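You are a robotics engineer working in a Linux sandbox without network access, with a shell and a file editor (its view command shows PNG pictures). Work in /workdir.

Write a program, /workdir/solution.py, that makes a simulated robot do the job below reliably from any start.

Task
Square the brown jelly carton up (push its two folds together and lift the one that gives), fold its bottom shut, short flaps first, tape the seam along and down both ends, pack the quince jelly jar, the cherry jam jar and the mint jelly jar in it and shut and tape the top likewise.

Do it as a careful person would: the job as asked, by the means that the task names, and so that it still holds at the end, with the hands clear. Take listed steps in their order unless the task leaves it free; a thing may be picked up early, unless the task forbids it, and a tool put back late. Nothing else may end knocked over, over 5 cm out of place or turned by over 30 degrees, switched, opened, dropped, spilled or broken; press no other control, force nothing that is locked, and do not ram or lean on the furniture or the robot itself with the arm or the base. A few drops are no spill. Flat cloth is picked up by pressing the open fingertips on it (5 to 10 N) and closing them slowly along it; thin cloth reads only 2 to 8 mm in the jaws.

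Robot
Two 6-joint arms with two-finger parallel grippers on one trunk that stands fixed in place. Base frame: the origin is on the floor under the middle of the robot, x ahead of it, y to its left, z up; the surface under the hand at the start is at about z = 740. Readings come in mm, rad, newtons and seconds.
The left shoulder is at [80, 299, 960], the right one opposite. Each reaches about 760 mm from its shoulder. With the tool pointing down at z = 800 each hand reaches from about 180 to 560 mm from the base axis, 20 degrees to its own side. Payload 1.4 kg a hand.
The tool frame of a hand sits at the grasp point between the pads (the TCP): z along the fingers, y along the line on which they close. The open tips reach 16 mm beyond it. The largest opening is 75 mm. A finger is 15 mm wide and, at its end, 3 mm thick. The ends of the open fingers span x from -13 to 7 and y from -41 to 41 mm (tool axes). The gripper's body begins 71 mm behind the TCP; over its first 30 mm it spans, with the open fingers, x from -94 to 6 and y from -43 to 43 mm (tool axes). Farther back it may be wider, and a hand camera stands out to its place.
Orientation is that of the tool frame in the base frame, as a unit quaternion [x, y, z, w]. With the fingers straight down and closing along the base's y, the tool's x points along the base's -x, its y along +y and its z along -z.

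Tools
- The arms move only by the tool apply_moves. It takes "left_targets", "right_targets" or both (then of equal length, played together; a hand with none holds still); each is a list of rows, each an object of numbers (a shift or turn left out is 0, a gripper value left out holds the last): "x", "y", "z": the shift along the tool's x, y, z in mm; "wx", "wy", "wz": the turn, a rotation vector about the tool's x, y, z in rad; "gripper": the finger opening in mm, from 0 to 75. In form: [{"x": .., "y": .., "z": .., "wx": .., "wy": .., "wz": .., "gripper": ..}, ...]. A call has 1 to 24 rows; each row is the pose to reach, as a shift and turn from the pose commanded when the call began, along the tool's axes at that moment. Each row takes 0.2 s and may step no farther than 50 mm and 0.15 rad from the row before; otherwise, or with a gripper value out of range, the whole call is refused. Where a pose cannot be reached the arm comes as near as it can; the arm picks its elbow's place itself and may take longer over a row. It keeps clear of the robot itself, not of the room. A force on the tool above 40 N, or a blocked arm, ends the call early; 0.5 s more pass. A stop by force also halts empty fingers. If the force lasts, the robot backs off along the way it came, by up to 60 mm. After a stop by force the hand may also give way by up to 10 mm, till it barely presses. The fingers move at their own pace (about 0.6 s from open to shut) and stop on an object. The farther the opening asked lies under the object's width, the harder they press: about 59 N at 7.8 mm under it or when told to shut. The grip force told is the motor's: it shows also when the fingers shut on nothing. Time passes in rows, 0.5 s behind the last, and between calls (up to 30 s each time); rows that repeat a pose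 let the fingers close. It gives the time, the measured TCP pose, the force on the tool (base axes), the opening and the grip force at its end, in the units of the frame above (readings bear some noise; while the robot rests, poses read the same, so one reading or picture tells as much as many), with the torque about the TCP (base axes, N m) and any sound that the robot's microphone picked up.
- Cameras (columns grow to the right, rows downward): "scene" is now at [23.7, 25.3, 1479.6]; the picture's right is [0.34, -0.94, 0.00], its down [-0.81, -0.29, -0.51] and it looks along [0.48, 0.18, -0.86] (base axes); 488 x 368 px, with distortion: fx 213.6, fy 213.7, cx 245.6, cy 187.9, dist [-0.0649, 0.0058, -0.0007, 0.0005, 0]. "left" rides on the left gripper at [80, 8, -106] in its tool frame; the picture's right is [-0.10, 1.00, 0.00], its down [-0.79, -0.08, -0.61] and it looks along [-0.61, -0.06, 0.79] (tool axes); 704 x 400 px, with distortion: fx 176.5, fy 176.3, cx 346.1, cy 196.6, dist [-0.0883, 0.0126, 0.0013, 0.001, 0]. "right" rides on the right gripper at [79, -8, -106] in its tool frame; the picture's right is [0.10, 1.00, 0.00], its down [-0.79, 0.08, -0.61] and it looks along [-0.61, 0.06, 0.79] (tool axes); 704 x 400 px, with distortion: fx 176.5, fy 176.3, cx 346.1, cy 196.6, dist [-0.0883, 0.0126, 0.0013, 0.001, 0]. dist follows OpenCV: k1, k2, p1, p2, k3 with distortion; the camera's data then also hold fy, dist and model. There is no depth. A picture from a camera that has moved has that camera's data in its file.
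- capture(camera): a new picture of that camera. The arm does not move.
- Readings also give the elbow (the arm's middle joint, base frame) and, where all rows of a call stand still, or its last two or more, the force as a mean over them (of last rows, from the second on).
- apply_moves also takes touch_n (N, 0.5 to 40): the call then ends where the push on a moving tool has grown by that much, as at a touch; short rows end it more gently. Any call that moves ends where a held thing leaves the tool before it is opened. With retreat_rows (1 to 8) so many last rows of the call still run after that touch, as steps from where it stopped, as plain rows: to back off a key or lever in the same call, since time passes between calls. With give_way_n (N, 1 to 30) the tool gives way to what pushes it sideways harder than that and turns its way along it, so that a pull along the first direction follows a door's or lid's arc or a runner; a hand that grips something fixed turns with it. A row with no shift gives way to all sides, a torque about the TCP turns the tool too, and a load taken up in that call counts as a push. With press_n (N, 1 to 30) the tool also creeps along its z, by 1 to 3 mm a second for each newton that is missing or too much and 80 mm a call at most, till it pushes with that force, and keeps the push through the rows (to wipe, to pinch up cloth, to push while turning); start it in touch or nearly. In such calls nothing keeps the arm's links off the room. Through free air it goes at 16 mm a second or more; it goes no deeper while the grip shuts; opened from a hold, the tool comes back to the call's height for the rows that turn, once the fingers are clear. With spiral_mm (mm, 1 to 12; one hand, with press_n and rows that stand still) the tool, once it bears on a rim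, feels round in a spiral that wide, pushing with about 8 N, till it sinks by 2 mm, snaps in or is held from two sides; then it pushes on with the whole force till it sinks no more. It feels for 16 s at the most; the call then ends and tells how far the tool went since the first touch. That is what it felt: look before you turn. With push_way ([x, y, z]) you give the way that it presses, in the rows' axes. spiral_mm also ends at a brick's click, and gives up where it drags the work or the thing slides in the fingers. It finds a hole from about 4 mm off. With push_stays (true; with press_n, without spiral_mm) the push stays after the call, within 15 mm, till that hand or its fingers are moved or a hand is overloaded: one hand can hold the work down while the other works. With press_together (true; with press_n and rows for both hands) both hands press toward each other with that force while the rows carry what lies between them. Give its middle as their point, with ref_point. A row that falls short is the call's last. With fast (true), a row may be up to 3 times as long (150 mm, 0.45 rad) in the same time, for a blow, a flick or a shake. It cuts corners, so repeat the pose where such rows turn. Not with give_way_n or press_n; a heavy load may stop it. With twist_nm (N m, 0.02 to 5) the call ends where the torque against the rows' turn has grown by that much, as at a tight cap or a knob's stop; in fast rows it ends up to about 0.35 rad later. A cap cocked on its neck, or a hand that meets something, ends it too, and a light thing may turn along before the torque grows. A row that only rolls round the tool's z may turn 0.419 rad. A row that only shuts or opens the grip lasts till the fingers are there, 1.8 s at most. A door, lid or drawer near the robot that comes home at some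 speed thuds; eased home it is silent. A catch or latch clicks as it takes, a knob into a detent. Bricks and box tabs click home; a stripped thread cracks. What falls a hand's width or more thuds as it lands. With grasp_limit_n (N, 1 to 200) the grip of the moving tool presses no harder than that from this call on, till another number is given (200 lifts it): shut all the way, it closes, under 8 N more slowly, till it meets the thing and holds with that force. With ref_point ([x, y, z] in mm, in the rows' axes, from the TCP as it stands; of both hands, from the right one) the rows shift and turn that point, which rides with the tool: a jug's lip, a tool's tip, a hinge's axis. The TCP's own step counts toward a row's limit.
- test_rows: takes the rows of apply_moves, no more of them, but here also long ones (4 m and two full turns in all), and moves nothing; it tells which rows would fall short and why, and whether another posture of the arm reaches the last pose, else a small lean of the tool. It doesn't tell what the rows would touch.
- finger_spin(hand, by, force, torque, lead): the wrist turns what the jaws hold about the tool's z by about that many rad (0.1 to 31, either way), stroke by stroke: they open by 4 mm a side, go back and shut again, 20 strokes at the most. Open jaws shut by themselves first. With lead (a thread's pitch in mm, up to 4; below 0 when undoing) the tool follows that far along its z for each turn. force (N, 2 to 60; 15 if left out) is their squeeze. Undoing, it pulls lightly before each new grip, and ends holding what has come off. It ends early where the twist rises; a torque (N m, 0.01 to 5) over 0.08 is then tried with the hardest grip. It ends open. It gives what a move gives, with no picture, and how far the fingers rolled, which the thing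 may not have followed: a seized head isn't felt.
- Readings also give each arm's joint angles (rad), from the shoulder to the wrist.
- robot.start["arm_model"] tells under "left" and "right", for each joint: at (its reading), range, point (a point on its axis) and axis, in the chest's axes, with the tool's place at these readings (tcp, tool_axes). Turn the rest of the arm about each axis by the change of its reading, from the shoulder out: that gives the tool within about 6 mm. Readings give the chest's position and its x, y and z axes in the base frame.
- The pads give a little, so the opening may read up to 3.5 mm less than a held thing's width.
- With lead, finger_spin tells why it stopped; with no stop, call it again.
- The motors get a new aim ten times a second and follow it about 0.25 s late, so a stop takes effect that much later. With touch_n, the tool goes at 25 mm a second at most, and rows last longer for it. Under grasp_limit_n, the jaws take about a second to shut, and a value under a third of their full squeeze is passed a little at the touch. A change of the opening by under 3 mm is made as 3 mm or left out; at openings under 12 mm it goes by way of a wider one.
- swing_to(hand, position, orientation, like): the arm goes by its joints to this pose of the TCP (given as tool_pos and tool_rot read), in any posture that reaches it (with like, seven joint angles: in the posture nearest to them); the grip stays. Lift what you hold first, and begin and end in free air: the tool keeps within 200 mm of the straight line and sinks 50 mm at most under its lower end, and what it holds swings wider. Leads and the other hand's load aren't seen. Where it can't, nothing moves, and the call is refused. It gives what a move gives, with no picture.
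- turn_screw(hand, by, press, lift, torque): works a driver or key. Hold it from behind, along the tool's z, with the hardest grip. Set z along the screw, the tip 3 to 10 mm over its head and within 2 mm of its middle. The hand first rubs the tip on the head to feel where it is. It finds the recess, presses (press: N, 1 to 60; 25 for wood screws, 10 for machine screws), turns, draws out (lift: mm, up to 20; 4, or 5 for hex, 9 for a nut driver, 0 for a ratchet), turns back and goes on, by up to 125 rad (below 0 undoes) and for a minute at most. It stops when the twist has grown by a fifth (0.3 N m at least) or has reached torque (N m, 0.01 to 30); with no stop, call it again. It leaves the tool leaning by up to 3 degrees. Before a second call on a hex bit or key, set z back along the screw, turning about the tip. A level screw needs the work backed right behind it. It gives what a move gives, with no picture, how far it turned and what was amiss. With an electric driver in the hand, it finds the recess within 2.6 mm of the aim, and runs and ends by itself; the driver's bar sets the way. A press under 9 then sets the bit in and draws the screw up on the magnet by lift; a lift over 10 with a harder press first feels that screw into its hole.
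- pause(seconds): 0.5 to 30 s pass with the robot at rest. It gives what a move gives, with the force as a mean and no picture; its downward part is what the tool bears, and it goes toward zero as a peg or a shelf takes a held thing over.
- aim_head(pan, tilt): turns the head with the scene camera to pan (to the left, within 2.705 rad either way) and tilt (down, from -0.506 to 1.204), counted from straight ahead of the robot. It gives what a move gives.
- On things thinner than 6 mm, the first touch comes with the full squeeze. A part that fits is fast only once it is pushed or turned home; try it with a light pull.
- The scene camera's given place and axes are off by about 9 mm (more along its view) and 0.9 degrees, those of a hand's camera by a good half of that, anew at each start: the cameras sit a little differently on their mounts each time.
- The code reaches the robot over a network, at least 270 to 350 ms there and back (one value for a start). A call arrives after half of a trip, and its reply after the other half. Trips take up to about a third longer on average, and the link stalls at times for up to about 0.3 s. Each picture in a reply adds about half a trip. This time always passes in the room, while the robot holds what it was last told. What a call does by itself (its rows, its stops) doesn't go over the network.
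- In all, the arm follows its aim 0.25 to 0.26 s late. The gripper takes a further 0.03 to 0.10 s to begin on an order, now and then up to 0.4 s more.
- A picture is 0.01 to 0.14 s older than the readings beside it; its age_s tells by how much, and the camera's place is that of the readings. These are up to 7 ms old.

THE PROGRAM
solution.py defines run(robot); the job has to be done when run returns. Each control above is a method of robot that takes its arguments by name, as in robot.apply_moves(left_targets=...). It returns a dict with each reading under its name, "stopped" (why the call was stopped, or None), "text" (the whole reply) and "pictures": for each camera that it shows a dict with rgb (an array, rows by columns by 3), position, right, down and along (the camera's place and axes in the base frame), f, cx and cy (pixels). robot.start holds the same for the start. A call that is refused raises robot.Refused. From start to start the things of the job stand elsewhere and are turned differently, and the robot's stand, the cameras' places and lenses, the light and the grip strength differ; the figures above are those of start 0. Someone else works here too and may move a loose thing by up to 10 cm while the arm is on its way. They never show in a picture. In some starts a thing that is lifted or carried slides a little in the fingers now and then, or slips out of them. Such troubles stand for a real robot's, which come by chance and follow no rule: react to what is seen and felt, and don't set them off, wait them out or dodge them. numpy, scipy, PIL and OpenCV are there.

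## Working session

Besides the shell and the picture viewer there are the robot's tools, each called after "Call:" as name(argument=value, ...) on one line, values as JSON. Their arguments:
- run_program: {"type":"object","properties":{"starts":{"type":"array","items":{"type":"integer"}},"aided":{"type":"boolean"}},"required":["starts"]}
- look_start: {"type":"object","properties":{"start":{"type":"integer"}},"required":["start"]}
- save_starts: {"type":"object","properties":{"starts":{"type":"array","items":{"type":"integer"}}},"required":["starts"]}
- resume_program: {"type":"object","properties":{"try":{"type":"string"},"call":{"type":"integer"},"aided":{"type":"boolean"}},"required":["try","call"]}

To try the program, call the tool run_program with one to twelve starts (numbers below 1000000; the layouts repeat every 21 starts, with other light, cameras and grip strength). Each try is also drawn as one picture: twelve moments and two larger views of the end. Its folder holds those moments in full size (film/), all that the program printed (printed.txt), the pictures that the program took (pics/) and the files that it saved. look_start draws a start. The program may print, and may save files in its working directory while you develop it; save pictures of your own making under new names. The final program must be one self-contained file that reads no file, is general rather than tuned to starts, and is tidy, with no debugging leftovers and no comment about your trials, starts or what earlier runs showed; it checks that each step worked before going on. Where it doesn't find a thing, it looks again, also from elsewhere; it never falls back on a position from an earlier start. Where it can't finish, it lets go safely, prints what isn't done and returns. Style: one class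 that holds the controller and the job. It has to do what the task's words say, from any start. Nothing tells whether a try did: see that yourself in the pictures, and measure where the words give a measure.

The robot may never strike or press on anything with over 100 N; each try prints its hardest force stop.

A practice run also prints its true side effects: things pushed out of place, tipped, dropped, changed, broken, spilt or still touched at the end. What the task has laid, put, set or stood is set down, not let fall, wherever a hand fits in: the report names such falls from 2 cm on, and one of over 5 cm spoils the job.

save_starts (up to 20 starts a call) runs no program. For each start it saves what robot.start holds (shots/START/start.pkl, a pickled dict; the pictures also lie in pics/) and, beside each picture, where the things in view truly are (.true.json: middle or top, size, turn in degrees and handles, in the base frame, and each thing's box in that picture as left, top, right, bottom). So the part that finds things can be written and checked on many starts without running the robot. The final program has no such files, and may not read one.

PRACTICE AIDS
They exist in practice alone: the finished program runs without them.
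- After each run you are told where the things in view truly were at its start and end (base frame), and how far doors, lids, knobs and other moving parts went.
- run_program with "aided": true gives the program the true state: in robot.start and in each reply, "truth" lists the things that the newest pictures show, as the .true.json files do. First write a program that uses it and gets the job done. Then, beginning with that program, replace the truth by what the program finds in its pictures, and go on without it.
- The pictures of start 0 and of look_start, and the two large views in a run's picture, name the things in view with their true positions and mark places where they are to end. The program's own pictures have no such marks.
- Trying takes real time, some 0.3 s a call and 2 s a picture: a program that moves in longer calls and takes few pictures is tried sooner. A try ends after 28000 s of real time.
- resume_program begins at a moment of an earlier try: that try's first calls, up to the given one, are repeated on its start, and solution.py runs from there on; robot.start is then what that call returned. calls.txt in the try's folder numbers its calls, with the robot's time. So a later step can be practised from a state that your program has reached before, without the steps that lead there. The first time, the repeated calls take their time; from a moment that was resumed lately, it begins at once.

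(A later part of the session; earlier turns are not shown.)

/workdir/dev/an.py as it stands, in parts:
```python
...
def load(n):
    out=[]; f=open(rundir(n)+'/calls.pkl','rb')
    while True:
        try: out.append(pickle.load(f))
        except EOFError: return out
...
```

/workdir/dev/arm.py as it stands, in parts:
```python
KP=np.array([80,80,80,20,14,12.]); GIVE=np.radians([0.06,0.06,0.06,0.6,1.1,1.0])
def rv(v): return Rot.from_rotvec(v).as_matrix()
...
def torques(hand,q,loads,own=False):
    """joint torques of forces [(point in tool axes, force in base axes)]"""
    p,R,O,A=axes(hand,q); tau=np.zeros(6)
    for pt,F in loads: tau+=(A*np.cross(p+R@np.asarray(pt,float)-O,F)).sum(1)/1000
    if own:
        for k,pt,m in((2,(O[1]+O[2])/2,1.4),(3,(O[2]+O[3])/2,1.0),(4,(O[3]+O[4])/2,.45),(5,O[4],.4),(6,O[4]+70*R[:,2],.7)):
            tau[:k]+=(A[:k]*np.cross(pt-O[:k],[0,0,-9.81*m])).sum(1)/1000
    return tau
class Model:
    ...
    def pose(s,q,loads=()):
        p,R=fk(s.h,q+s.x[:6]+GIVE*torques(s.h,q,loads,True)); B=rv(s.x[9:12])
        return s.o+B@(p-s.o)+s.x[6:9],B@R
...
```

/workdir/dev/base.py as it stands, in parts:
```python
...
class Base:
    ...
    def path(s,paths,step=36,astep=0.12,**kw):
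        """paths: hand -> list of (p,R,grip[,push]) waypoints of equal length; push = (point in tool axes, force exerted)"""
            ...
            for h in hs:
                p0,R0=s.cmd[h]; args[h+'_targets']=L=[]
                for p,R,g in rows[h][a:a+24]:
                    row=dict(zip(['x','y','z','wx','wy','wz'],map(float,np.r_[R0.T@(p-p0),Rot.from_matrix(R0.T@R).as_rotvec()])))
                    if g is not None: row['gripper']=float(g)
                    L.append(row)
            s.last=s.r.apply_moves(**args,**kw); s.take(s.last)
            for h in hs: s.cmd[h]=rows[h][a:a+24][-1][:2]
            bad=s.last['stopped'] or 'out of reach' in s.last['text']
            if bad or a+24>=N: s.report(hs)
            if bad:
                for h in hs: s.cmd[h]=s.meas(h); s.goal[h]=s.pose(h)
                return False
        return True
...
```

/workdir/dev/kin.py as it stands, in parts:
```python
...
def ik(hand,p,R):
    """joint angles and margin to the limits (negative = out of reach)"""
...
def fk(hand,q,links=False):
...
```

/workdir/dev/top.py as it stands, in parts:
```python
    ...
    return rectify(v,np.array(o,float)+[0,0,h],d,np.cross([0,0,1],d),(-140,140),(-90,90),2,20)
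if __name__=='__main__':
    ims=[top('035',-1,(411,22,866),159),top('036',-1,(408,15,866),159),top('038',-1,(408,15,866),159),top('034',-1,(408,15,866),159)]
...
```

```bash
cd /workdir; for f in e3 e4 e5 e11 e13 e19 e20 e21 e22 e23; do echo "#### $f"; cat dev/$f.py; done; cat v.py
```

```text
#### e3
def run(robot):
    c=Base(robot); rng=np.random.default_rng(1)
    down=frame([0,0,-1],[0,1,0])
    park={'left':np.array([280,480,1000.]),'right':np.array([280,-480,1000.])}
    c.path({h:[(park[h],down,None)] for h in park})
    c.r.aim_head(pan=0,tilt=1.0); c.look('scene')
    T=c.truth; ins=T['inside']; o=np.array(ins['top'])+rot([0,0,1],ins['yaw'])@[75,44,-70]
    for h,s in(('left',1),('right',-1)):
        k=0
        while k<26:
            p=np.array([rng.uniform(250,600),s*rng.uniform(-100,350),rng.uniform(880,1060)])
            R=Rot.random(random_state=rng).as_matrix()
            q,m=ik(h,p,R)
            cam=p+R@[80,0,-106]; v=R.T@unit(o-cam)
            ang=np.degrees(np.arctan2(-v[0],v[2]))
            if m<0.1 or R[2,2]>-0.1 or abs(v[1])>0.6 or not -10<ang<(10 if abs(v[1])<.4 else 45) or cam[2]<920: continue
            q0=ik(h,*c.cmd[h])[0]; ok=True
            for t in np.linspace(0,1,15):
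                pp,RR,L=fk(h,q0+(q-q0)*t,True)
                pts=np.array([pp,L[3],L[2],pp+RR@[80,0,-106],pp+RR@[-94,0,-80]])
                if pts[:,2].min()<870 or pts[:,0].min()<190 or pts[:,0].max()>720 or (s*pts[:,1]).min()<-200: ok=False
            if not ok: continue
            c.joint(h,p,R); c.r.pause(seconds=0.5); c.look(h); k+=1
        c.move(h,c.cmd[h][0]+[0,0,0]); c.joint(h,park[h],down)
#### e4
def run(robot):
    c=Base(robot,6)
    c.r.aim_head(pan=0,tilt=1.0)
    c.quiet=True
    carry(c,'left',[517,249],[300,560],frame([0.2,0,-1],[0,1,0]),frame([0.2,0,-1],[0,1,0]))
    carry(c,'right',[336,-267],[270,-600],z=808)
    carry(c,'left',[635,-6],[400,560],frame([0.9,-0.5,-1],[0.5,1,0]),frame([1,0.25,-1],[-0.25,1,0]))
    c.quiet=False
    def at(o,yaw,x,z): return np.array([*o,740.])+rot(UP,yaw)@[x,0,z]
    R=frame([0.2,0,-1],[0,1,0]); loc={'left':(-60,8),'right':(210,12)}
    for h in HANDS: c.joint(h,tcp(at((478,25),-104,loc[h][0],70),R),R,0)
    P=(TIP,[0,0,-6])
    c.path({h:[(tcp(at((478,25),-104,*loc[h]),R),R,0),(tcp(at((478,25),-104,*loc[h]),R),R,0,P)] for h in HANDS},step=20)
    c.look('scene'); c.angles()
    c.path({h:[(tcp(at((400,75),-90,*loc[h]),R),R,0,P)] for h in HANDS},step=10); c.angles()
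    c.path({h:[(tcp(at((400,75),-90,loc[h][0],70),R),R,0)] for h in HANDS}); c.look('scene'); c.angles()
    c.save('slid')
    t=c.truth['back wall']; t2=c.truth['left wall']; u=np.array(t['pivot'])-t2['centre']; u[2]=0; u=unit(u); o=np.array(t2['centre'])+35*u; o[2]=740
    RL=side(1,50,u); RR=side(-1,50,u)
    c.joint('left',tcp(o-125*u+50*UP,RL),RL,0); c.joint('right',tcp(o+275*u+50*UP,RR),RR,0)
    c.path({'left':[(tcp(o-125*u+1*UP,RL),RL,0)],'right':[(tcp(o+275*u+6*UP,RR),RR,0)]}); c.settle(*HANDS)
    c.look('left','right','scene'); c.save('ready')
    for f in(2,6,10,14,18,22,26,30,34):
        c.path({'left':[(tcp(o-111*u+1*UP,RL),RL,0,(TIP,f*u))],'right':[(tcp(o+261*u+6*UP,RR),RR,0,(TIP,-f*u))]}); c.angles()
        if c.truth['left wall']['now']>8: break
    c.look('left','right','scene'); c.save('push')
#### e5
def run(robot):
    c=Base(robot,6,('008','ready'))
    u=np.array([0,-1.,0]); o=np.array([408,66,740.]); RL=side(1,50); RR=side(-1,50)
    def ang():
        T=c.truth; c.log('   ',[(k,T[k]['now'],T[k]['centre']) for k in('left wall','back wall') if k in T]); return T['left wall']['now']
    def wp(t,f,r=150,out=1):
        t=np.radians(t); e=u*np.cos(t)+UP*np.sin(t); n=u*np.sin(t)-UP*np.cos(t)
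        return (tcp(o-111*u+1*UP,RL),RL,0,(TIP,f*u-UP)),(tcp(o+110*u+3*UP+(r+1)*e+out*n,RR),RR,0,(TIP,-f*u))
    def go(*W,**kw): c.path({'left':[w[0] for w in W],'right':[w[1] for w in W]},**kw)
    go(wp(1.5,3),wp(1.5,10)); go(wp(6,12)); ang()
    for f in(15,18,21,24,27,30):
        go(wp(6,f))
        if ang()>3.5: break
    go(wp(7,10),wp(10,7),wp(15,5)); ang()
    go(wp(25,4),wp(35,4)); ang(); c.look('scene','right')
    go(wp(45,3,148,3),wp(55,3,145,4),wp(65,3,140,5)); ang()
    go(wp(65,0,140,30)); ang(); c.last=c.r.pause(seconds=3); c.take(c.last); ang()
    go(wp(60,0,125,5),wp(70,2,125,5),wp(80,2,125,5),wp(90,2,125,5),wp(100,2,125,5)); ang(); c.look('scene','right','left')
    go(wp(90,0,125,25)); ang(); c.last=c.r.pause(seconds=3); c.take(c.last); ang(); c.look('scene'); c.angles()
    c.save('square')
#### e11
def run(robot):
    c=Base(robot,6,('010','square')); c.quiet=True
    c.move('right',c.goal['right'][0]+[0,-40,60]); o,C,t=true_carton(c); u=C[:,0].copy(); u[2]=0
    f=o-75*(u*np.cos(np.radians(t))+UP*np.sin(np.radians(t))); f[2]=743
    RL=side(1,58,u)
    def fork(a,out=0,Fr=0,Ft=0):
        t=np.radians(a); e=u*np.cos(t)+UP*np.sin(t); n=u*np.sin(t)-UP*np.cos(t); b=unit(e+u)
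        R=side(-1,min(62,90-a/2),u); corner=f+110*u+150*e+3/np.sin(t/2)*b
        return (tcp(corner-(12/np.tan(t/2)-out)*b,R),R,24,(TIP,-Fr*e-Ft*n))
    c.path({'left':[(tcp(f-114*u+0*UP,RL),RL,0)],'right':[fork(t,50)]}); c.path({'right':[fork(t,0)]},step=15); c.look('right')
    c.path({'right':[fork(a,0,1,min(3,1+(a-t)/20)) for a in np.linspace(t,80,6)]+[fork(a,0,4,3) for a in(90,98,106)]}); true_carton(c)
    c.move('left',tcp(f-215*u+25*UP,RL)); true_carton(c)
    c.path({'right':[fork(a,0,4,3) for a in(114,122)]}); c.move('left',tcp(f-290*u+60*UP,side(1,35,u)),side(1,35,u))
    c.path({'right':[fork(a,0,3,3) for a in(130,136,141)]}); true_carton(c); c.look('scene'); c.log(c.force('right'))
    c.path({'right':[fork(a,0,2,(a-90)/20) for a in(130,120,110,100,90)]+[fork(88,0),fork(85,50)]}); o,C,t=true_carton(c)
    c.save('square2')
    X=C[:,0].copy(); X[2]=0
    c.move('right',c.goal['right'][0]+[0,-120,0]); c.move('left',c.goal['left'][0]+[0,0,100])
    o,C,t=turn(c,o,X,95,48)
    c.save('stood')
    c.path({h:[(c.goal[h][0]+[0,0,130],c.goal[h][1],0)] for h in HANDS})
    X=C[:,0].copy(); X[2]=0
    def short(a,out=0,r=58,F=0):
        w={}
        for h,s in(('left',1),('right',-1)):
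            t=np.radians(a); i=s*X; way=UP*np.cos(t)+i*np.sin(t); n=UP*np.sin(t)-i*np.cos(t)
            z=lean(i,np.interp(a,[0,90,140],[50,35,25])); R=frame(z,np.cross(z,-i))
            w[h]=(tcp(o+46.75*UP-110*i+r*way+(5+out)*n,R),R,0,(TIP,-F*n))
        return w
    w=short(0,30)
    for h in HANDS: c.joint(h,*w[h][:3])
    c.quiet=False
    for A in((0,15,30,45),(60,75,90),(105,120)):
        both(c,*[short(a,F=min(3,a/20)) for a in A]); true_carton(c)
    both(c,short(100),short(80),short(70,10),short(50,20,70)); true_carton(c); c.look('scene')
    both(c,*[short(a,F=min(3,a/30)) for a in(60,80,100,120,130,140)]); true_carton(c); c.look('scene')
    both(c,short(120),short(100),short(80),short(70,10),short(50,20,70)); true_carton(c); c.look('scene')
    c.save('shorts')
#### e13
def run(robot):
    c=Base(robot,6,('022','clamped')); c.quiet=True
    o,C,t=true_carton(c); X=X2=np.array([0,-1.,0])
    both(c,clamp(np.array([400,0,830.]),X,-50,0,8,20),step=10); o=np.array([400,0,818.]); both(c,clamp(o,X,-50,0,8,20),step=5); both(c,clamp(o,X,-50,0,0,20),clamp(o,X,-50,25,0,20),step=10)
    o,C,t=true_carton(c); X=C[:,0].copy(); X[2]=0; c.save('centred')
    o,C,t=turn(c,o,X,[390,0,866],X2,905,90,-50,keep=True); c.look('scene')
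    if abs(C[2,1])<0.95: return
    both(c,clamp(o+40*UP,X2,10,40,0,25))
    c.save('stood')
    X=C[:,0].copy(); X[2]=0
    def short(a,out=0,r=58,F=0):
        w={}
        for h,s in(('left',1),('right',-1)):
            t=np.radians(a); i=s*X; way=UP*np.cos(t)+i*np.sin(t); n=UP*np.sin(t)-i*np.cos(t)
            z=lean(i,np.interp(a,[0,90,140],[60,45,30])); R=frame(z,np.cross(z,-i))
            w[h]=(tcp(o+46.75*UP-110*i+r*way+(3+out)*n,R),R,20,(TIP,-F*n))
        return w
    both(c,short(0,30))
    c.quiet=False
    for A in((0,15,30,45),(60,75,90)):
        both(c,*[short(a,F=min(2,a/30)) for a in A]); true_carton(c)
    both(c,short(80),short(60),short(40),short(25,10)); true_carton(c); c.look('scene')
    both(c,*[short(a,F=2) for a in(60,80,100,115)]); true_carton(c)
    both(c,short(100),short(80),short(60),short(40,10)); true_carton(c)
    both(c,*[short(a,F=2) for a in(60,80,100,120,130,140)]); true_carton(c); c.look('scene')
    both(c,short(120),short(100),short(80),short(70,10),short(50,20,70)); true_carton(c); c.look('scene')
    c.save('shorts')
#### e19
def run(robot):
    c=Base(robot,6,('024','stood')); c.quiet=True
    o,C,t=true_carton(c); X=C[:,0].copy(); X[2]=0
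    def F(): c.log('      F',c.force('left').round(1),c.force('right').round(1))
    def f(A,o=o,**k): fold(c,o,X,111.5,46.75,A,g=20,**k); F()
    f([0],out=30)
    for a in(0,10,20,30,50,70,95): f([a],F=0)
    c.log('drag'); d=np.array([1.,0,0])
    for k in(10,20,30,20,0,-20,0): f([95],o=o+k*d,r=35,F=4)
    o,C,t=true_carton(c); X=C[:,0].copy(); X[2]=0
    def deep(A):
        both(c,*[{hh:flap_wp(o+46.75*UP-s*111.5*X,s*X,a,np.interp(a,[0,90,150],[60,45,20]),55,0,3,20)[0] for hh,s in(('left',1),('right',-1))} for a in A]); true_carton(c); F()
    deep([95,110,125,140]); deep([150]); c.last=c.r.pause(seconds=10); c.take(c.last); true_carton(c); deep([140,120,100,80,60])
    c.path({h:[(c.goal[h][0]+[0,s*110,50],c.goal[h][1],0)] for h,s in(('left',1),('right',-1))}); c.save('shorts')
    o,C,t=spin(c,o,90,-10,890,[390,0])
    c.path({h:[(c.goal[h][0]+[0,s*40,0],c.goal[h][1],0)] for h,s in(('left',1),('right',-1))})
    i=np.cross(dirn(0),UP); o=np.array([390,0,866.])
    both(c,clamp(o+25*UP,i,0,50,0,15,78,70)); both(c,clamp(o+25*UP,i,0,0,0,15,78,70),step=12); both(c,clamp(o+25*UP,i,0,0,3,15,78,70))
    both(c,clamp(o+25*UP,i,0,0,0,15,78,70),clamp(o+25*UP,i,0,25,0,15,78,70),step=12); o,C,t=true_carton(c); c.save('aligned')
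    fold(c,o,i,76.5,50.5,[0],out=25)
    for A in([0],[10],[20],[30],[50],[70],[90]): fold(c,o,i,76.5,50.5,A,r=50,F=2); F()
    c.look('scene'); true_carton(c); c.save('longs')
#### e20
def run(robot):
    c=Base(robot,6,('030','shorts')); c.quiet=True
    o,C,t=true_carton(c)
    c.joint('right',[400,-400,950],DOWN,60)
    take_gun(c,'right',np.array([539,-406,769.]),rot(UP,10),gun_grip(0,False,-75))
    put_gun(c,'right',np.array([400,-440,769.]),rot(UP,80)); c.look('scene'); true_gun(c)
    c.save('staged')
    h,(o,C,t)=drag(c,o,psi_of(C),[410,30],160,992)
    d=dirn(160); i=np.cross(UP,d); AZ={'left':-65,'right':65}; S=(('left',1),('right',-1))
    c.move('left',c.goal['left'][0]+[-20,200,0])
    for h,s in S: c.joint(h,*poke(o-s*150*i+140*UP,AZ[h],60)[:3])
    o,C,t=true_carton(c); c.save('placed'); assert np.linalg.norm(o[:2]-[410,30])<20
    def rep():
        for h,s in S:
            p,F=tip_now(c,h); e=p-(o+50.5*UP-s*76.5*i); c.log('    ',h[0],'in %.0f up %.0f along %.0f'%(s*e@i,e[2],e@d),'F in %.1f up %.1f al %.1f'%(s*F@i,F[2],F@d))
    def f(A,F,r=58,out=0):
        W=[]
        for a in A:
            W.append({})
            for h,s in S:
                p,f=flap_pt(o+50.5*UP-s*76.5*i,s*i,a,r,out,F); W[-1][h]=poke(p+s*d*np.clip(a/90,0,1)*30,AZ[h],np.interp(a,[0,90],[60,45]),0,f)
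        both(c,*W); true_carton(c); rep()
    f([0],0,out=25); f([0],0)
    for a,F in((15,3),(30,4),(50,5),(70,6),(90,7),(90,10)): f([a],F)
    c.save('longs')
    at=lambda across,along,up=0:o+(54.5+up)*UP+across*i+along*d
    c.path({'left':[poke(at(0,48),-65,45,50,-10*UP),poke(at(0,48),-65,45,50,-18*UP)]},step=8); true_carton(c); rep(); c.look('scene')
    c.path({'right':[poke(at(18,-30),65,45),poke(at(150,-30,100),65,45)]}); true_carton(c); rep(); c.look('scene'); c.save('held')
    g,G=true_gun(c)
    c.joint('right',[380,-400,980],DOWN,60)
    take_gun(c,'right',g,G,gun_grip(20,True,-50)); c.look('right'); gun_now(c,'right')
    G=gun_axes(d,0); r=o-160*d+5*UP
    c.joint('right',*gun_wp(c,r+[0,-150,60],G)[:2]); c.path({'right':[gun_wp(c,r,G)]}); c.look('scene','left'); gun_now(c,'right'); true_carton(c); c.save('gun')
#### e21
def run(robot):
    c=Base(robot,6,('032','placed')); c.quiet=True
    o,C,t=true_carton(c); d=dirn(psi_of(C)); i=np.cross(UP,d); AZ={'left':-65,'right':65}; S=(('left',1),('right',-1))
    off={h:np.zeros(3) for h in HANDS}
    def rep():
        for h,s in S:
            p,F=tip_now(c,h); e=p-(o+50.5*UP-s*76.5*i); c.log('    ',h[0],'in %.0f up %.0f along %.0f'%(s*e@i,e[2],e@d),'F in %.1f up %.1f al %.1f'%(s*F@i,F[2],F@d),'off',off[h].round())
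    def f(a,F,r=60,out=0,fix=0.7,al=(20,20)):
        W={}; T={}
        for (h,s),l in zip(S,al):
            p,f=flap_pt(o+50.5*UP-s*76.5*i,s*i,a,r,out,F); T[h]=p+l*d; W[h]=poke(T[h]+off[h],AZ[h],np.interp(a,[0,90],[70,52]),0,f)
        both(c,W); true_carton(c); rep()
        for h,s in S: off[h]=np.clip(off[h]+fix*(T[h]-tip_now(c,h)[0]),-25,25)
    f(0,0,out=25); f(0,0,out=10); f(0,0)
    for a in(8,16,26,38,50,62,74,84): f(a,min(a*0.28,5+a*.025))
    f(90,10,fix=0)
    c.save('longs')
    f(90,10,al=(30,-30),fix=0)
    at=lambda across,along,up=0:o+(54.5+up)*UP+across*i+along*d
    c.path({'left':[poke(at(0,48)+off['left'],-65,50,50,-10*UP),poke(at(0,48)+off['left'],-65,50,50,-18*UP)]},step=8); true_carton(c); rep(); c.look('scene')
    c.path({'right':[poke(at(18,-30),65,52),poke(at(150,-30,100),65,52)]}); true_carton(c); rep(); c.look('scene'); c.save('held')
    g,G=true_gun(c)
    c.joint('right',[380,-400,980],DOWN,60)
    take_gun(c,'right',g,G,gun_grip(20,True,-50)); c.look('right'); gun_now(c,'right')
    G=gun_axes(d,0); r=o-160*d+5*UP
    c.joint('right',*gun_wp(c,r+[-40,-120,20],gun_axes(dirn(130),0))[:2]); c.path({'right':[gun_wp(c,r,G)]}); c.look('scene','left'); gun_now(c,'right'); true_carton(c); c.save('gun')
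#### e22
def run(robot):
    c=Base(robot,6,('033','gun')); c.quiet=True
    o,C,t=true_carton(c); d=dirn(psi_of(C)); i=np.cross(UP,d); go=Roll(c,o,d)
    go(-150,-60,-8,step=10); go(-140,-60,-8); go(-132,-60,-8); go(-126,-60,-8,3.5); go(-126,-35,-8,3.5); go(-126,-8,-8,3.5); go(-123,8,-6,2); go(-112,14,-4,0.5,-.5); go(-100,13,0,0,-2); go(-80,13,5,0,-2.5); go(-55,13,10,0,-3.5); go(-25,13,15,0,-3.5)
    at=lambda across,along,up=0:o+(54.5+up)*UP+across*i+along*d
    c.path({'left':[poke(at(0,48),-65,50,50,-8*UP),poke(at(0,48,4),-65,50,50),poke(at(-5,48,25),-65,50,50),poke(at(-58,20,25),-65,60,0),poke(at(-58,20,2),-65,60,0),poke(at(-58,20),-65,60,0,-14*UP)]},step=12); c.save('side')
    o,C,t=true_carton(c); go.top=o+52*UP
    go(10,13,22,0,-3.5); go(50,13,35,0,-3.5); go(90,13,50,0,-3.5); go(108,13,58,0,-2.5); go(122,9,62,0,-1); go(129,-3,62); go(129,-12,62); c.save('edge')
    go(126,-14,62,-3.5); go(126,-35,62,-3.5); go(126,-62,62,-3.5); c.save('down')
    for th in(54,46,40,34,28): go(126,-62,th,-3)
    go(150,-62,30); go(170,-40,30); go(170,30,30); go(170,80,30)
    c.joint('right',*gun_wp(c,np.array([400,-300,950.]),gun_axes(dirn(120),0))[:2]); c.look('scene'); true_carton(c)
    c.path({'left':[poke(at(-58,20),-65,60,0),poke(at(-150,20,80),-65,60,0)]}); true_carton(c); c.save('taped')
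    c.joint('left',*poke(at(-90,210,10),-30,60,75)[:3]); c.look('left','scene'); true_carton(c)
#### e23
def run(robot):
    c=Base(robot,6,('033','gun')); c.quiet=True
    o,C,t=true_carton(c); d=dirn(psi_of(C)); i=np.cross(UP,d); go=Roll(c,o,d)
    go(-150,-60,-8,step=10); go(-140,-60,-8); go(-132,-60,-8); go(-126,-60,-8,2.5); go(-126,-5,-8,2.5,fix=0); go(-128,20,-6,fix=0); go(-102,20,0,fix=0); go(-102,13,0,0,-2,fix=0); c.save('corner')
    go(-90,13,0,0,-2,fix=0); go(-90,22,0,fix=0); go(-55,22,0,fix=0); go(-55,13,0,0,-2,fix=0); go(-25,13,0,0,-2,fix=0)
    go(-25,50,0,fix=0); go(-90,120,20,fix=0); c.look('scene')
    c.path({'left':[(c.goal['left'][0]+[0,250,100],c.goal['left'][1],0)]})
    c.joint('right',*gun_wp(c,np.array([450,-100,950.]),gun_axes(dirn(135),30))[:2])
    for psi in(135,150):
      for top in(918,842):
        for y in(-50,0,50,100):
            d=dirn(psi); P=[gun_wp(c,np.array([x,y,top-62.])+128*d,gun_axes(d,55))[:2] for x in range(560,379,-20)]
            r=probe(c,'right',P); c.log(psi,top,y,r['text'][:330].replace('\n',' '))
#!/usr/bin/env python3
"""v.py run cols scale name[:x0,y0,x1,y1] ...  (hand pictures are turned by 180 degrees; crop applies after turning)"""
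import sys,glob,cv2,numpy as np
run=sorted(glob.glob('/workdir/runs/%s*'%sys.argv[1]))[-1] if sys.argv[1]!='L' else sorted(glob.glob('/workdir/runs/*'),key=lambda x:int(x.split('/')[-1].split('_')[0]))[-1]
cols=int(sys.argv[2]); sc=float(sys.argv[3]); ims=[]
for a in sys.argv[4:]:
    n,_,crop=a.partition(':')
    for f in sorted(glob.glob(run+'/pics/'+n+'*.png')) or sorted(glob.glob(run+'/'+n+'*.png')):
        if '000_' in f and n.startswith('*'): continue
        i=cv2.imread(f)
        if '/pics/' in f and 'scene' not in f: i=cv2.rotate(i,cv2.ROTATE_180)
        if crop:
            x0,y0,x1,y1=map(int,crop.split(',')); i=i[y0:y1,x0:x1]
        i=cv2.resize(i,None,fx=sc,fy=sc,interpolation=cv2.INTER_CUBIC if sc>1 else cv2.INTER_AREA)
        cv2.putText(i,f.split('/')[-1][:-4],(3,14),cv2.FONT_HERSHEY_SIMPLEX,0.5,(0,255,255),1)
        ims.append(i)
h=max(i.shape[0] for i in ims); w=max(i.shape[1] for i in ims); rows=(len(ims)+cols-1)//cols
M=np.zeros((rows*h,min(cols,len(ims))*w,3),np.uint8)
for k,i in enumerate(ims):
    r,c=divmod(k,cols); M[r*h:r*h+i.shape[0],c*w:c*w+i.shape[1]]=i
cv2.imwrite('/workdir/tmp/m.png',M); print(run,len(ims),M.shape)
```

View /workdir/start0/pics/000_scene.png

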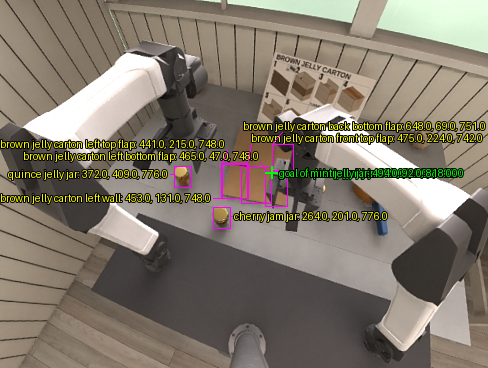

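```bash
cd /workdir; cat dev/an.py; cat dev/calib3.py; cat dev/cal.json; python3 - <<'E'
import pickle
f=open('runs/037_start6/calls.pkl','rb')
for k in range(6):
    n,kw,r=pickle.load(f)
    if k==5:
        print(n,str(kw)[:300]); print({a:b for a,b in r.items() if a not in('truth','pictures','text')}); print(r['text'])
        for t in r['truth']: print(t)
E
```

```text
import sys,pickle,glob,numpy as np
sys.path.insert(0,'/workdir/dev')
from kin import *
np.set_printoptions(precision=3,suppress=True,linewidth=170)
def rundir(n):
    return sorted(glob.glob('/workdir/runs/%s*'%n))[-1] if n!='L' else sorted(glob.glob('/workdir/runs/*'),key=lambda x:int(x.split('/')[-1].split('_')[0]))[-1]
def load(n):
    out=[]; f=open(rundir(n)+'/calls.pkl','rb')
    while True:
        try: out.append(pickle.load(f))
        except EOFError: return out
def jac(m,q):
    p0,R0=fk_model(m,q); J=[]
    for i in(0,1,3,4,5,6):
        d=np.array(q,float); d[i]+=1e-5; p,R=fk_model(m,d)
        J.append(np.r_[(p-p0)/1000,Rot.from_matrix(R@R0.T).as_rotvec()]/1e-5)
    return np.array(J).T
def pose(r,h): return np.array(r[h+'_tool_pos']),Rot.from_quat(r[h+'_tool_rot']).as_matrix()
import sys,json; sys.path.insert(0,'/workdir/dev')
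from an import *
exec(open('/workdir/dev/arm.py').read())
from scipy.optimize import least_squares
D=pickle.load(open('/workdir/tmp/calib.pkl','rb')); out={}
SD=np.r_[[.035]*6,[5]*3,[.02]*3,[6]*3,[.008]*3]
for run,rows in D.items():
  for h in('left','right'):
    rs=[r for r in rows if r['h']==h and r['sd'].max()<4 and r['e']<0.45]
    mount=(rs[0]['R'].T@(rs[0]['t0']-rs[0]['p']),rs[0]['R'].T@rs[0]['R0'])
    def res(x):
        M=Model(h,x*SD); out=[]
        for r in rs:
            t,Rc=M.camera(r['q'],mount); dR=Rot.from_matrix(r['dR']@r['R0']@Rc.T).as_rotvec()
            out+=[r['t0']+r['dt']-t+np.cross(dR,np.array([450,0,750])-t),np.degrees(dR)*3]
        return np.r_[np.concatenate(out),x]
    o=least_squares(res,np.zeros(18),loss='soft_l1',f_scale=2); e=o.fun[:-18].reshape(-1,6); x=o.x*SD
    print(run,h,'rms mm %.1f deg %.2f'%(np.sqrt((e[:,:3]**2).mean()),np.sqrt((e[:,3:]**2).mean())/3),np.degrees(x[:6]).round(1),x[6:9].round(1),np.degrees(x[9:12]).round(1),x[12:15].round(1),np.degrees(x[15:]).round(1),mount[0].round(1))
    out.setdefault(run.split('start')[1],{})[h]=x.tolist()
json.dump(out,open('/workdir/dev/cal.json','w'))
q=np.array([.3,.4,1.5,1,1.2,.5])
for h in('left','right'):
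    p,R,O,A=axes(h,q)
    print(np.abs(np.array([Rot.from_matrix(fk(h,q+1e-5*e)[1]@R.T).as_rotvec()/1e-5 for e in np.eye(6)])-A).max())
{"6": {"left": [-0.00848184934088657, 0.00330325948853379, -0.009790424813400924, -0.006552928134501914, -0.04462096431484125, 0.08563420186156469, -3.6484284243978085, 6.98222778386541, -4.649563189942755, 0.00038161123063323616, -0.02232011889207262, 0.002756069916777086, 5.681530934791447, 4.601635362100665, -6.0929116784865265, -0.0036749097885692738, 0.007825950068358309, -0.0038077333910534385], "right": [0.003468831894439868, -0.0013908962979113206, -0.012743669218288504, 0.03442691401834726, 0.01929571148275659, -0.025496774026648742, 6.741491295718294, 2.8608000447913744, -2.404679383723607, -0.0013215415276094165, -0.009270574371825496, 0.0011314017630531868, 6.145035927645182, -0.19650788839113564, 0.607165363004157, 0.006695000884726396, 9.608735566044149e-05, -0.0012932374044495223]}, "27": {"left": [-0.010925431361976018, -0.00022650377538876326, -0.008568282723364153, -0.0069404064524720656, -0.04534208757312049, 0.08069872820620842, -5.2999784126624405, 6.271063159970644, -3.157053297799664, 0.003290312649555768, -0.020700948327982544, 0.003541964636259977, -7.628314723681317, 3.2070939283154445, 5.2779120413823115, 0.0023595455481226412, -0.0007979394174526382, -0.003617190895368121], "right": [0.0036327504932692867, 0.0014504003467988027, -0.016454883979239946, 0.03670221210894751, 0.01951876951869668, -0.020642534287556847, 6.405128573076948, 2.9438273760773166, -3.2190533268077814, -0.0010199811230246364, -0.011150155877691985, 0.0011850190828872663, 9.095825009058458, -1.4809571909641863, -2.0093017715975865, 0.003647698370489549, -0.0030054138625413033, -0.0008136904329377332]}, "8": {"left": [-0.010545197066129768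, 0.005218470760155178, -0.01169375855681555, 0.034669473162254, -0.035374240251218256, 0.04075979234351045, 4.557573100215481, 2.90888643957735, -3.961601200391099, 0.004448339526463641, -0.023358242448166037, 0.0034236123245137313, -12.216855962028148, 4.394021935999923, 10.455386226842222, 0.0014920183581098032, -0.009901517253097462, -0.0028962013849090384], "right": [0.007569881735827851, 0.006145241189857126, -0.012837674259090853, 0.005811215664226641, 0.03233911951101049, -0.038962683063404786, -0.46234171450946115, 4.292826875737224, -3.6956111368670297, -0.0009583180528550623, -0.021146339563164564, 0.002460653403280016, -1.8361732791348784, -4.398421333174969, -1.2375926566389333, -0.006865379843236925, -0.003973650728339752, -0.0008472858735051539]}}apply_moves {'right_targets': [{'x': -3.8899502422470578, 'y': 1.1036151699372352, 'z': -1.498370995685268, 'wx': 5.2581965264623545e-05, 'wy': -0.00014259546985735466, 'wz': -0.00020709922006626066}, {'x': -7.776189351634941, 'y': 2.2101064063623683, 'z': -2.997566064874917, 'wx': 0.00010490202860166817, 'wy':
{'stopped': None, 'clock': 277.7, 'left_tool_pos': [377.5, 52.4, 927.5], 'left_tool_rot': [0.505, 0.752, -0.194, 0.376], 'left_ft_force': [1.1, 2.4, 17.5], 'left_moment': [-0.25, 0.31, -0.09], 'left_grip_width': 49.3, 'left_finger_force': 0.0, 'left_joint angles': [0.552, 0.033, 0.0, 2.206, 0.099, 1.182, -0.464], 'left_elbow': [83.9, 285.0, 1224.0], 'right_tool_pos': [581.2, -45.9, 1083.0], 'right_tool_rot': [-0.418, 0.691, 0.388, 0.445], 'right_ft_force': [-0.8, -2.3, -6.4], 'right_moment': [-0.25, -0.48, -0.02], 'right_grip_width': 21.7, 'right_finger_force': 49.7, 'right_joint angles': [0.23, 0.684, 0.0, 0.932, 0.51, 0.614, -0.297], 'right_elbow': [241.9, -256.9, 1164.9], "right joints allow a turn about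 the tool's z of": [2.269, -1.745], 'chest position': [-0.1, -0.1, 960.1], 'chest axes': [[1.0, 0.0, 0.0001], [0.0, 1.0, 0.0], [-0.0001, 0.0, 1.0]], 'head pan, tilt': [-0.002, 1.0]}
clock: 277.7
left_tool_pos: [377.5, 52.4, 927.5]
left_tool_rot: [0.505, 0.752, -0.194, 0.376]
left_ft_force: [1.1, 2.4, 17.5]
left_moment: [-0.25, 0.31, -0.09]
left_grip_width: 49.3
left_finger_force: 0.0
left_joint angles: [0.552, 0.033, 0.0, 2.206, 0.099, 1.182, -0.464]
left_elbow: [83.9, 285.0, 1224.0]
right_tool_pos: [581.2, -45.9, 1083.0]
right_tool_rot: [-0.418, 0.691, 0.388, 0.445]
right_ft_force: [-0.8, -2.3, -6.4]
right_moment: [-0.25, -0.48, -0.02]
right_grip_width: 21.7
right_finger_force: 49.7
right_joint angles: [0.23, 0.684, 0.0, 0.932, 0.51, 0.614, -0.297]
right_elbow: [241.9, -256.9, 1164.9]
right joints allow a turn about the tool's z of: [2.269, -1.745]
chest position: [-0.1, -0.1, 960.1]
chest axes: [[1.0, 0.0, 0.0001], [0.0, 1.0, 0.0], [-0.0001, 0.0, 1.0]]
head pan, tilt: [-0.002, 1.0]
{'name': 'brown jelly carton', 'centre': [377.0, -55.0, 866.0], 'size': [220.0, 101.0, 4.0], 'yaw': -22.0, 'tilt': 90, 'foot_top_z': [815.0, 916.0]}
{'name': 'quince jelly jar', 'centre': [300.0, 559.0, 776.0], 'size': [54.0, 54.0, 72.0], 'yaw': 7.0, 'tilt': 0, 'foot_top_z': [740.0, 812.0]}
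{'name': 'brown jelly carton inside', 'top': [405.0, 16.0, 911.0], 'size': [208.0, 138.0], 'yaw': -22.0}
{'name': 'cherry jam jar', 'centre': [397.0, 558.0, 776.0], 'size': [54.0, 54.0, 72.0], 'yaw': 8.0, 'tilt': 0, 'foot_top_z': [740.0, 812.0]}
{'name': 'mint jelly jar', 'centre': [273.0, -598.0, 776.0], 'size': [54.0, 54.0, 72.0], 'yaw': -79.0, 'tilt': 0, 'foot_top_z': [740.0, 812.0]}
{'name': 'brown jelly carton left bottom flap', 'centre': [339.0, 41.0, 912.0], 'handles': [[376.0, 50.0, 911.0]], 'moves': 'turns', 'axis': [0.41, 0.91, 0.0], 'pivot': [304.0, 56.0, 913.0], 'now': 91.5, 'shut_open': [90.0, 0.0]}
{'name': 'brown jelly carton back bottom flap', 'centre': [425.0, 50.0, 916.0], 'handles': [[448.0, 9.0, 916.0]], 'moves': 'turns', 'axis': [0.93, -0.37, 0.0], 'pivot': [439.0, 85.0, 917.0], 'now': 90.4, 'shut_open': [90.0, 0.0]}
{'name': 'brown jelly carton front bottom flap', 'centre': [391.0, -20.0, 916.0], 'handles': [[369.0, 21.0, 916.0]], 'moves': 'turns', 'axis': [-0.93, 0.37, 0.0], 'pivot': [377.0, -55.0, 916.0], 'now': 90.3, 'shut_open': [90.0, 0.0]}
{'name': 'blue tape gun', 'centre': [595.0, -52.0, 1018.0], 'size': [307.0, 125.0, 58.0], 'yaw': 130.0, 'tilt': 95, 'foot_top_z': [855.0, 1181.0], 'handles': [[589.0, -58.0, 1112.0]]}
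{'name': 'brown jelly carton left wall', 'centre': [304.0, 56.0, 866.0], 'moves': 'turns', 'axis': [0.0, 0.0, 1.0], 'pivot': [336.0, 124.0, 866.0], 'now': 87.4, 'shut_open': [90.0, 0.0]}
{'name': 'brown jelly carton back wall', 'centre': [439.0, 85.0, 866.0], 'moves': 'turns', 'axis': [0.0, 0.0, 1.0], 'pivot': [541.0, 43.0, 866.0], 'now': 92.6, 'shut_open': [90.0, 0.0]}
{'name': 'brown jelly carton right bottom flap', 'centre': [477.0, -11.0, 911.0], 'handles': [[440.0, -20.0, 910.0]], 'moves': 'turns', 'axis': [-0.41, -0.91, 0.0], 'pivot': [512.0, -26.0, 913.0], 'now': 92.2, 'shut_open': [90.0, 0.0]}
{'name': 'brown jelly carton left top flap', 'centre': [304.0, 57.0, 781.0], 'handles': [[304.0, 57.0, 751.0]], 'moves': 'turns', 'axis': [-0.41, -0.91, 0.0], 'pivot': [304.0, 56.0, 819.0], 'now': -0.0, 'shut_open': [90.0, 0.0]}
{'name': 'brown jelly carton back top flap', 'centre': [441.0, 89.0, 778.0], 'handles': [[442.0, 93.0, 748.0]], 'moves': 'turns', 'axis': [-0.93, 0.37, 0.0], 'pivot': [439.0, 85.0, 815.0], 'now': -6.4, 'shut_open': [90.0, 0.0]}
{'name': 'brown jelly carton right wall', 'centre': [512.0, -26.0, 866.0], 'moves': 'turns', 'axis': [0.0, 0.0, 1.0], 'pivot': [480.0, -94.0, 866.0], 'now': 87.4, 'shut_open': [90.0, 0.0]}
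{'name': 'carton leaflet', 'centre': [861.0, -48.0, 873.0], 'size': [420.0, 193.0, 265.0], 'yaw': -87.0, 'tilt': 0, 'foot_top_z': [740.0, 1005.0]}
```

```bash
cd /workdir; ls runs/03[3-8]*/state* runs/01[45]*/state*; cat > dev/give.py <<'E'
import sys,json; sys.path.insert(0,'/workdir/dev')
from an import *
exec(open('/workdir/dev/arm.py').read())
from scipy.optimize import least_squares
def replay(run):
    C=load(run); r0=C[0][2]
    # find the state that this run resumed from
    best=None
    for f in glob.glob('/workdir/runs/*/state_*.pkl'):
        st=pickle.load(open(f,'rb')); L=st[6]
        if abs(L['clock']-r0['clock'])<.35 and np.abs(np.array(L['right_tool_pos'])-r0['right_tool_pos']).max()<1 and np.abs(np.array(L['left_tool_pos'])-r0['left_tool_pos']).max()<1: best=st
    if best is None: print('no state',run,r0['clock']); return []
    cmd=dict(best[0]); out=[]
    for n,kw,r in C[1:]:
        if n!='apply_moves': continue
        for h in('left','right'):
            if h+'_targets' in kw:
                w=kw[h+'_targets'][-1]; p,R=cmd[h]
                cmd[h]=(p+R@[w['x'],w['y'],w['z']],R@rv([w['wx'],w['wy'],w['wz']]))
                if r['stopped'] or 'out of reach' in r['text']: cmd[h]=pose(r,h)
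        out.append((dict(cmd),r))
    return out
if __name__=='__main__':
  h='right'; X=np.array(json.load(open('/workdir/dev/cal.json'))['6'][h]); D=[]
  for run in('033','034','035','036','037','038'):
    for cmd,r in replay(run):
        T={t['name']:t for t in r['truth']}
        if 'blue tape gun' in T and 20<r[h+'_grip_width']<23 and r[h+'_finger_force']>30 and T['blue tape gun']['centre'][2]>790:
            q=ik(h,*pose(r,h))[0]; tau=KP*(q-ik(h,*cmd[h])[0]); g=T['blue tape gun']
            D.append((q,tau,np.array(g['centre']),np.array(g['handles'][0]),g['yaw'],g['tilt'],run))
  print(len(D))
  o=np.array([60,-300,900.])
  def res(x,show=False):
    out=[]
    for q,tau,c,hd,yaw,tilt,run in D:
        t=tau+torques(h,q,[],True)
        p,R=fk(h,q+X[:6]+x[18:24]*.01+np.radians(x[:6]*t+x[6:12]*np.tanh(t/.05))); B=rv(X[9:12]); p=o+B@(p-o)+X[6:9]; R=B@R
        e=np.r_[p+R@x[12:15]-c,p+R@x[15:18]-hd]; out.append(e)
        if show: print(run,t.round(2),e.round(1))
    return np.r_[np.concatenate(out),(x[:6]-np.degrees(GIVE))/[.05,.05,.05,.5,.5,.5],x[6:12]/.5,x[18:24]]
  x0=np.r_[np.degrees(GIVE),np.zeros(18)]
  s=least_squares(res,x0,loss='soft_l1'); print(s.x[:6],s.x[6:12],s.x[12:18],s.x[18:],np.sqrt((s.fun**2).mean()))
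  s2=least_squares(lambda y:res(np.r_[x0[:12],y]),np.zeros(12),loss='soft_l1'); print('old',np.sqrt((s2.fun**2).mean()))
  e=s.fun[:6*len(D)].reshape(-1,6); print(np.sqrt((e**2).mean(0)))
  for k in range(0,len(D),4): print(D[k][-1],(D[k][1]+torques(h,D[k][0],[],True)).round(2),e[k].round(1))
E
python3 dev/give.py
```

```text
runs/014_start6/state_hover.pkl
runs/014_start6/state_rolled.pkl
runs/033_start6/state_gun.pkl
runs/033_start6/state_held.pkl
runs/033_start6/state_longs.pkl
runs/034_start6/state_top.pkl
runs/034_start6/state_wall.pkl
runs/035_start6/state_down.pkl
runs/035_start6/state_edge.pkl
runs/035_start6/state_side.pkl
runs/035_start6/state_top.pkl
runs/037_start6/state_down.pkl
runs/037_start6/state_edge.pkl
runs/037_start6/state_side.pkl
runs/037_start6/state_taped.pkl
runs/038_start6/state_corner.pkl
no state 034 270.1
no state 035 278.6
no state 036 278.6
no state 037 270.1
no state 038 270.1
4
[0.059 0.068 0.022 0.255 0.981 1.006] [ 0.066 -0.205  0.179 -0.041 -0.027  0.029] [ 50.897 -16.045  13.59  -37.152   1.013 -18.284] [-0.5   -0.484  0.419 -0.262 -0.062  0.   ] 0.31348360340079595
old 0.5877170231205104
[0.273 0.213 0.13  0.346 0.356 0.315]
033 [ 0.1  13.33  4.21 -1.13  0.84 -0.09] [ 0.2 -0.   0.1  0.2 -0.2  0.4]
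```

```bash
cd /workdir; sed -i "s/abs(L\['clock'\]-r0\['clock'\])<.35 and //" dev/give.py; python3 dev/give.py
```

```text
106
[0.07  0.042 0.036 0.1   0.261 0.163] [ 0.117  0.183 -0.003  0.137  0.078  0.069] [ 50.383 -17.84   15.441 -34.694   0.181 -23.164] [-0.065  0.429 -0.006  0.404 -0.331  0.   ] 0.815820784743586
old 1.7504402113775461
[0.674 0.907 0.794 0.732 0.816 0.962]
033 [ 0.1  13.33  4.21 -1.13  0.84 -0.09] [-0.   3.9 -2.3  1.2  4.   3.9]
034 [ 0.19 12.7   8.92  2.04  0.69  0.06] [ 0.5 -1.  -0.5  0.8 -0.4 -0.6]
034 [-1.97 12.69  6.76  0.29  1.85 -1.11] [-0.3 -0.4 -0.1  0.3  0.4 -0.3]
034 [-1.39 12.62  6.8   1.44  1.03 -0.43] [-0.3  0.7  0.1 -0.5  0.   1. ]
035 [-0.64 10.73  6.52  1.84  0.25  0.14] [-0.4  0.2 -0.1 -0.1 -0.  -0. ]
035 [-0.45  7.89  5.14  0.58  0.01  0.15] [-1.   0.1 -0.1  0.1  0.5  0.2]
035 [-0.38  4.19  5.61  0.71  0.07 -0.26] [ 0.   0.4 -0.1 -0.   0.6  0.1]
035 [ 0.22  6.16  6.56  2.03 -0.54  0.47] [ 0.4 -0.6 -0.1 -0.2 -0.2 -1.1]
035 [ 2.2   2.9   3.99 -0.26 -0.63 -0.89] [0.  0.6 0.2 0.3 0.3 0.7]
035 [ 2.53  2.75  5.15  0.08 -0.81  0.26] [-0.6 -0.1 -1.3 -0.3 -0.3 -0.5]
036 [-0.45 12.75  6.85  1.97  0.67 -0.03] [-0.1  0.4  0.9  0.   0.4  0.3]
036 [-0.41  8.31  6.73  1.27  0.15  0.08] [-0.4 -0.3 -0.2 -0.7 -0.1  0.2]
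036 [-0.41  6.87  5.97  1.7   0.07  0.02] [-0.6 -0.2 -0.5  0.3  0.1 -0.4]
036 [-0.22  6.74  8.54  3.1  -0.02  0.24] [ 1.9 -2.2 -0.3  2.2 -1.2 -0.3]
037 [-0.16 14.68  6.94  2.35  0.48 -0.08] [ 0.2 -0.2 -0.  -0.2  0.2  0.9]
037 [-0.93 13.76  7.54  1.29  0.85 -0.28] [ 0.6 -0.  -0.8  0.1  0.2 -0.1]
037 [-0.53  8.86  5.78  1.82  0.05  0.05] [ 0.5  0.3 -0.3 -0.2 -0.1  0.5]
037 [-0.29  5.28  6.75  1.97 -0.05  0.04] [-0.1 -0.3 -0.2 -0.2  0.4 -0.6]
037 [-0.1   6.74  7.03  2.44 -0.38  0.6 ] [-0.2 -0.7 -0.7 -0.2 -0.2 -0.6]
037 [ 0.16  4.19  2.31  0.24  0.39 -1.96] [ 0.2 -0.  -0.4  0.3  0.7  0.1]
037 [ 0.83  1.61  4.3   0.38  1.05 -1.12] [ 0.3 -0.   0.5  0.2 -0.6  0.5]
037 [ 1.41  4.44  8.46  2.07  0.22 -0.  ] [-0.6  0.7  0.4 -1.8 -1.  -0.1]
037 [-4.76  1.79 10.66  1.45 -0.3   0.77] [-0.  -0.6  0.7 -2.  -1.3  0.3]
038 [-1.34 14.57  6.71  1.31  0.98 -0.47] [ 0.3 -0.4  0.8  0.4 -0.2  0.7]
038 [-0.31 11.01  7.54  1.9   0.21  0.23] [ 0.4 -0.3  0.2 -0.1 -0.4 -0.3]
038 [-0.29 10.58  5.99  2.42  0.25  0.13] [ 0.3 -0.5  0.3 -0.1 -0.6 -0.2]
038 [-0.02  9.4   7.3   3.04  0.14  0.33] [-0.1  0.4  0.2 -0.1  0.4 -0.4]
```

```bash
cd /workdir; cat > dev/calib4.py <<'E'
import sys,json; sys.path.insert(0,'/workdir/dev')
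from an import *
exec(open('/workdir/dev/arm.py').read())
from scipy.optimize import least_squares
D=pickle.load(open('/workdir/tmp/calib.pkl','rb'))
SD=np.r_[[.035]*6,[5]*3,[.02]*3,[6]*3,[.008]*3]
def fit(c1,c2,show=False):
  tot=[];out={}
  for run,rows in D.items():
    for h in('left','right'):
      rs=[r for r in rows if r['h']==h and r['sd'].max()<4 and r['e']<0.45]
      mount=(rs[0]['R'].T@(rs[0]['t0']-rs[0]['p']),rs[0]['R'].T@rs[0]['R0']); o=np.array([60,300 if h=='left' else -300,900.])
      T=[torques(h,r['q'],[],True) for r in rs]
      def res(x):
        x=x*SD; out=[]; B=rv(x[9:12])
        for r,t in zip(rs,T):
            p,R=fk(h,r['q']+x[:6]+np.radians(c1*t+c2*np.tanh(t/.05))); p=o+B@(p-o)+x[6:9]; R=B@R
            t,Rc=p+R@(mount[0]+x[12:15]),R@rv(x[15:18])@mount[1]; dR=Rot.from_matrix(r['dR']@r['R0']@Rc.T).as_rotvec()
            out+=[r['t0']+r['dt']-t+np.cross(dR,np.array([450,0,750])-t),np.degrees(dR)*3]
        return np.r_[np.concatenate(out),x/SD]
      s=least_squares(res,np.zeros(18),loss='soft_l1',f_scale=2); e=s.fun[:-18].reshape(-1,6); x=s.x*SD; tot.append(s.cost)
      if show: print(run,h,'rms mm %.1f deg %.2f'%(np.sqrt((e[:,:3]**2).mean()),np.sqrt((e[:,3:]**2).mean())/3),np.degrees(x[:6]).round(1),x[6:9].round(1),np.degrees(x[9:12]).round(1),x[12:15].round(1),np.degrees(x[15:]).round(1))
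      out.setdefault(run.split('start')[1],{})[h]=x.tolist()
  print(c1,c2,np.round(tot),round(sum(tot))); return out
A=np.array
fit(A([.06,.06,.06,.6,1.1,1]),A([0.]*6),True)
fit(A([.05,.05,.04,.12,.26,.2]),A([0.]*6))
fit(A([.05,.05,.04,.12,.26,.2]),A([0,0,0,.15,.15,.15]),True)
fit(A([.05,.05,.04,.12,.26,.2]),A([0,0,0,.3,.3,.3]))
fit(A([.05,.05,.04,.12,.26,.2]),A([0,.1,.1,.15,.15,.15]))
E
python3 dev/calib4.py
```

```text
006_start6 left rms mm 1.1 deg 0.28 [-0.5  0.2 -0.6 -0.4 -2.6  4.9] [-3.6  7.  -4.6] [ 0.  -1.3  0.2] [ 5.7  4.6 -6.1] [-0.2  0.4 -0.2]
006_start6 right rms mm 1.0 deg 0.42 [ 0.2 -0.1 -0.7  2.   1.1 -1.5] [ 6.7  2.9 -2.4] [-0.1 -0.5  0.1] [ 6.1 -0.2  0.6] [ 0.4  0.  -0.1]
006_start27 left rms mm 1.0 deg 0.35 [-0.6 -0.  -0.5 -0.4 -2.6  4.6] [-5.3  6.3 -3.2] [ 0.2 -1.2  0.2] [-7.6  3.2  5.3] [ 0.1 -0.  -0.2]
006_start27 right rms mm 1.1 deg 0.41 [ 0.2  0.1 -0.9  2.1  1.1 -1.2] [ 6.4  2.9 -3.2] [-0.1 -0.6  0.1] [ 9.1 -1.5 -2. ] [ 0.2 -0.2 -0. ]
006_start8 left rms mm 1.2 deg 0.40 [-0.6  0.3 -0.7  2.  -2.   2.3] [ 4.6  2.9 -4. ] [ 0.3 -1.3  0.2] [-12.2   4.4  10.5] [ 0.1 -0.6 -0.2]
006_start8 right rms mm 0.9 deg 0.35 [ 0.4  0.4 -0.7  0.3  1.9 -2.2] [-0.5  4.3 -3.7] [-0.1 -1.2  0.1] [-1.8 -4.4 -1.2] [-0.4 -0.2 -0. ]
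[0.06 0.06 0.06 0.6  1.1  1.  ] [0. 0. 0. 0. 0. 0.] [56. 68. 57. 77. 60. 58.] 376
[0.05 0.05 0.04 0.12 0.26 0.2 ] [0. 0. 0. 0. 0. 0.] [64. 78. 66. 89. 61. 64.] 421
006_start6 left rms mm 1.0 deg 0.29 [-0.5  0.1 -0.1 -0.5 -2.6  4.9] [-2.8  6.5 -4.9] [ 0.1 -1.2  0.2] [ 5.8  4.4 -7.7] [-0.2  0.4 -0.2]
006_start6 right rms mm 1.0 deg 0.42 [ 0.3 -0.1 -0.4  1.9  1.2 -1.4] [ 7.5  2.7 -2.4] [-0.1 -0.5  0.1] [ 6.2 -0.3 -0.5] [ 0.3 -0.  -0.1]
006_start27 left rms mm 1.1 deg 0.36 [-0.7 -0.1 -0.  -0.5 -2.7  4.6] [-4.6  5.5 -3.5] [ 0.3 -1.1  0.2] [-7.7  3.1  3.6] [ 0.2 -0.1 -0.2]
006_start27 right rms mm 1.2 deg 0.43 [ 0.3  0.1 -0.6  2.   1.2 -1.1] [ 7.1  2.8 -3.1] [-0.1 -0.6  0.1] [ 9.1 -1.5 -3.1] [ 0.2 -0.2 -0. ]
006_start8 left rms mm 1.1 deg 0.41 [-0.6  0.4 -0.5  2.1 -2.   2.3] [ 4.9  2.5 -5. ] [ 0.3 -1.3  0.2] [-12.    4.1   9.1] [ 0.1 -0.6 -0.2]
006_start8 right rms mm 0.9 deg 0.36 [ 0.4  0.3 -0.4  0.2  1.8 -2.2] [ 0.1  4.3 -3.8] [-0.2 -1.2  0.1] [-1.7 -4.5 -2.3] [-0.4 -0.2 -0. ]
[0.05 0.05 0.04 0.12 0.26 0.2 ] [0.   0.   0.   0.15 0.15 0.15] [58. 71. 61. 81. 58. 55.] 384
[0.05 0.05 0.04 0.12 0.26 0.2 ] [0.  0.  0.  0.3 0.3 0.3] [60. 76. 63. 85. 61. 62.] 407
[0.05 0.05 0.04 0.12 0.26 0.2 ] [0.   0.1  0.1  0.15 0.15 0.15] [58. 71. 61. 81. 58. 55.] 384
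```

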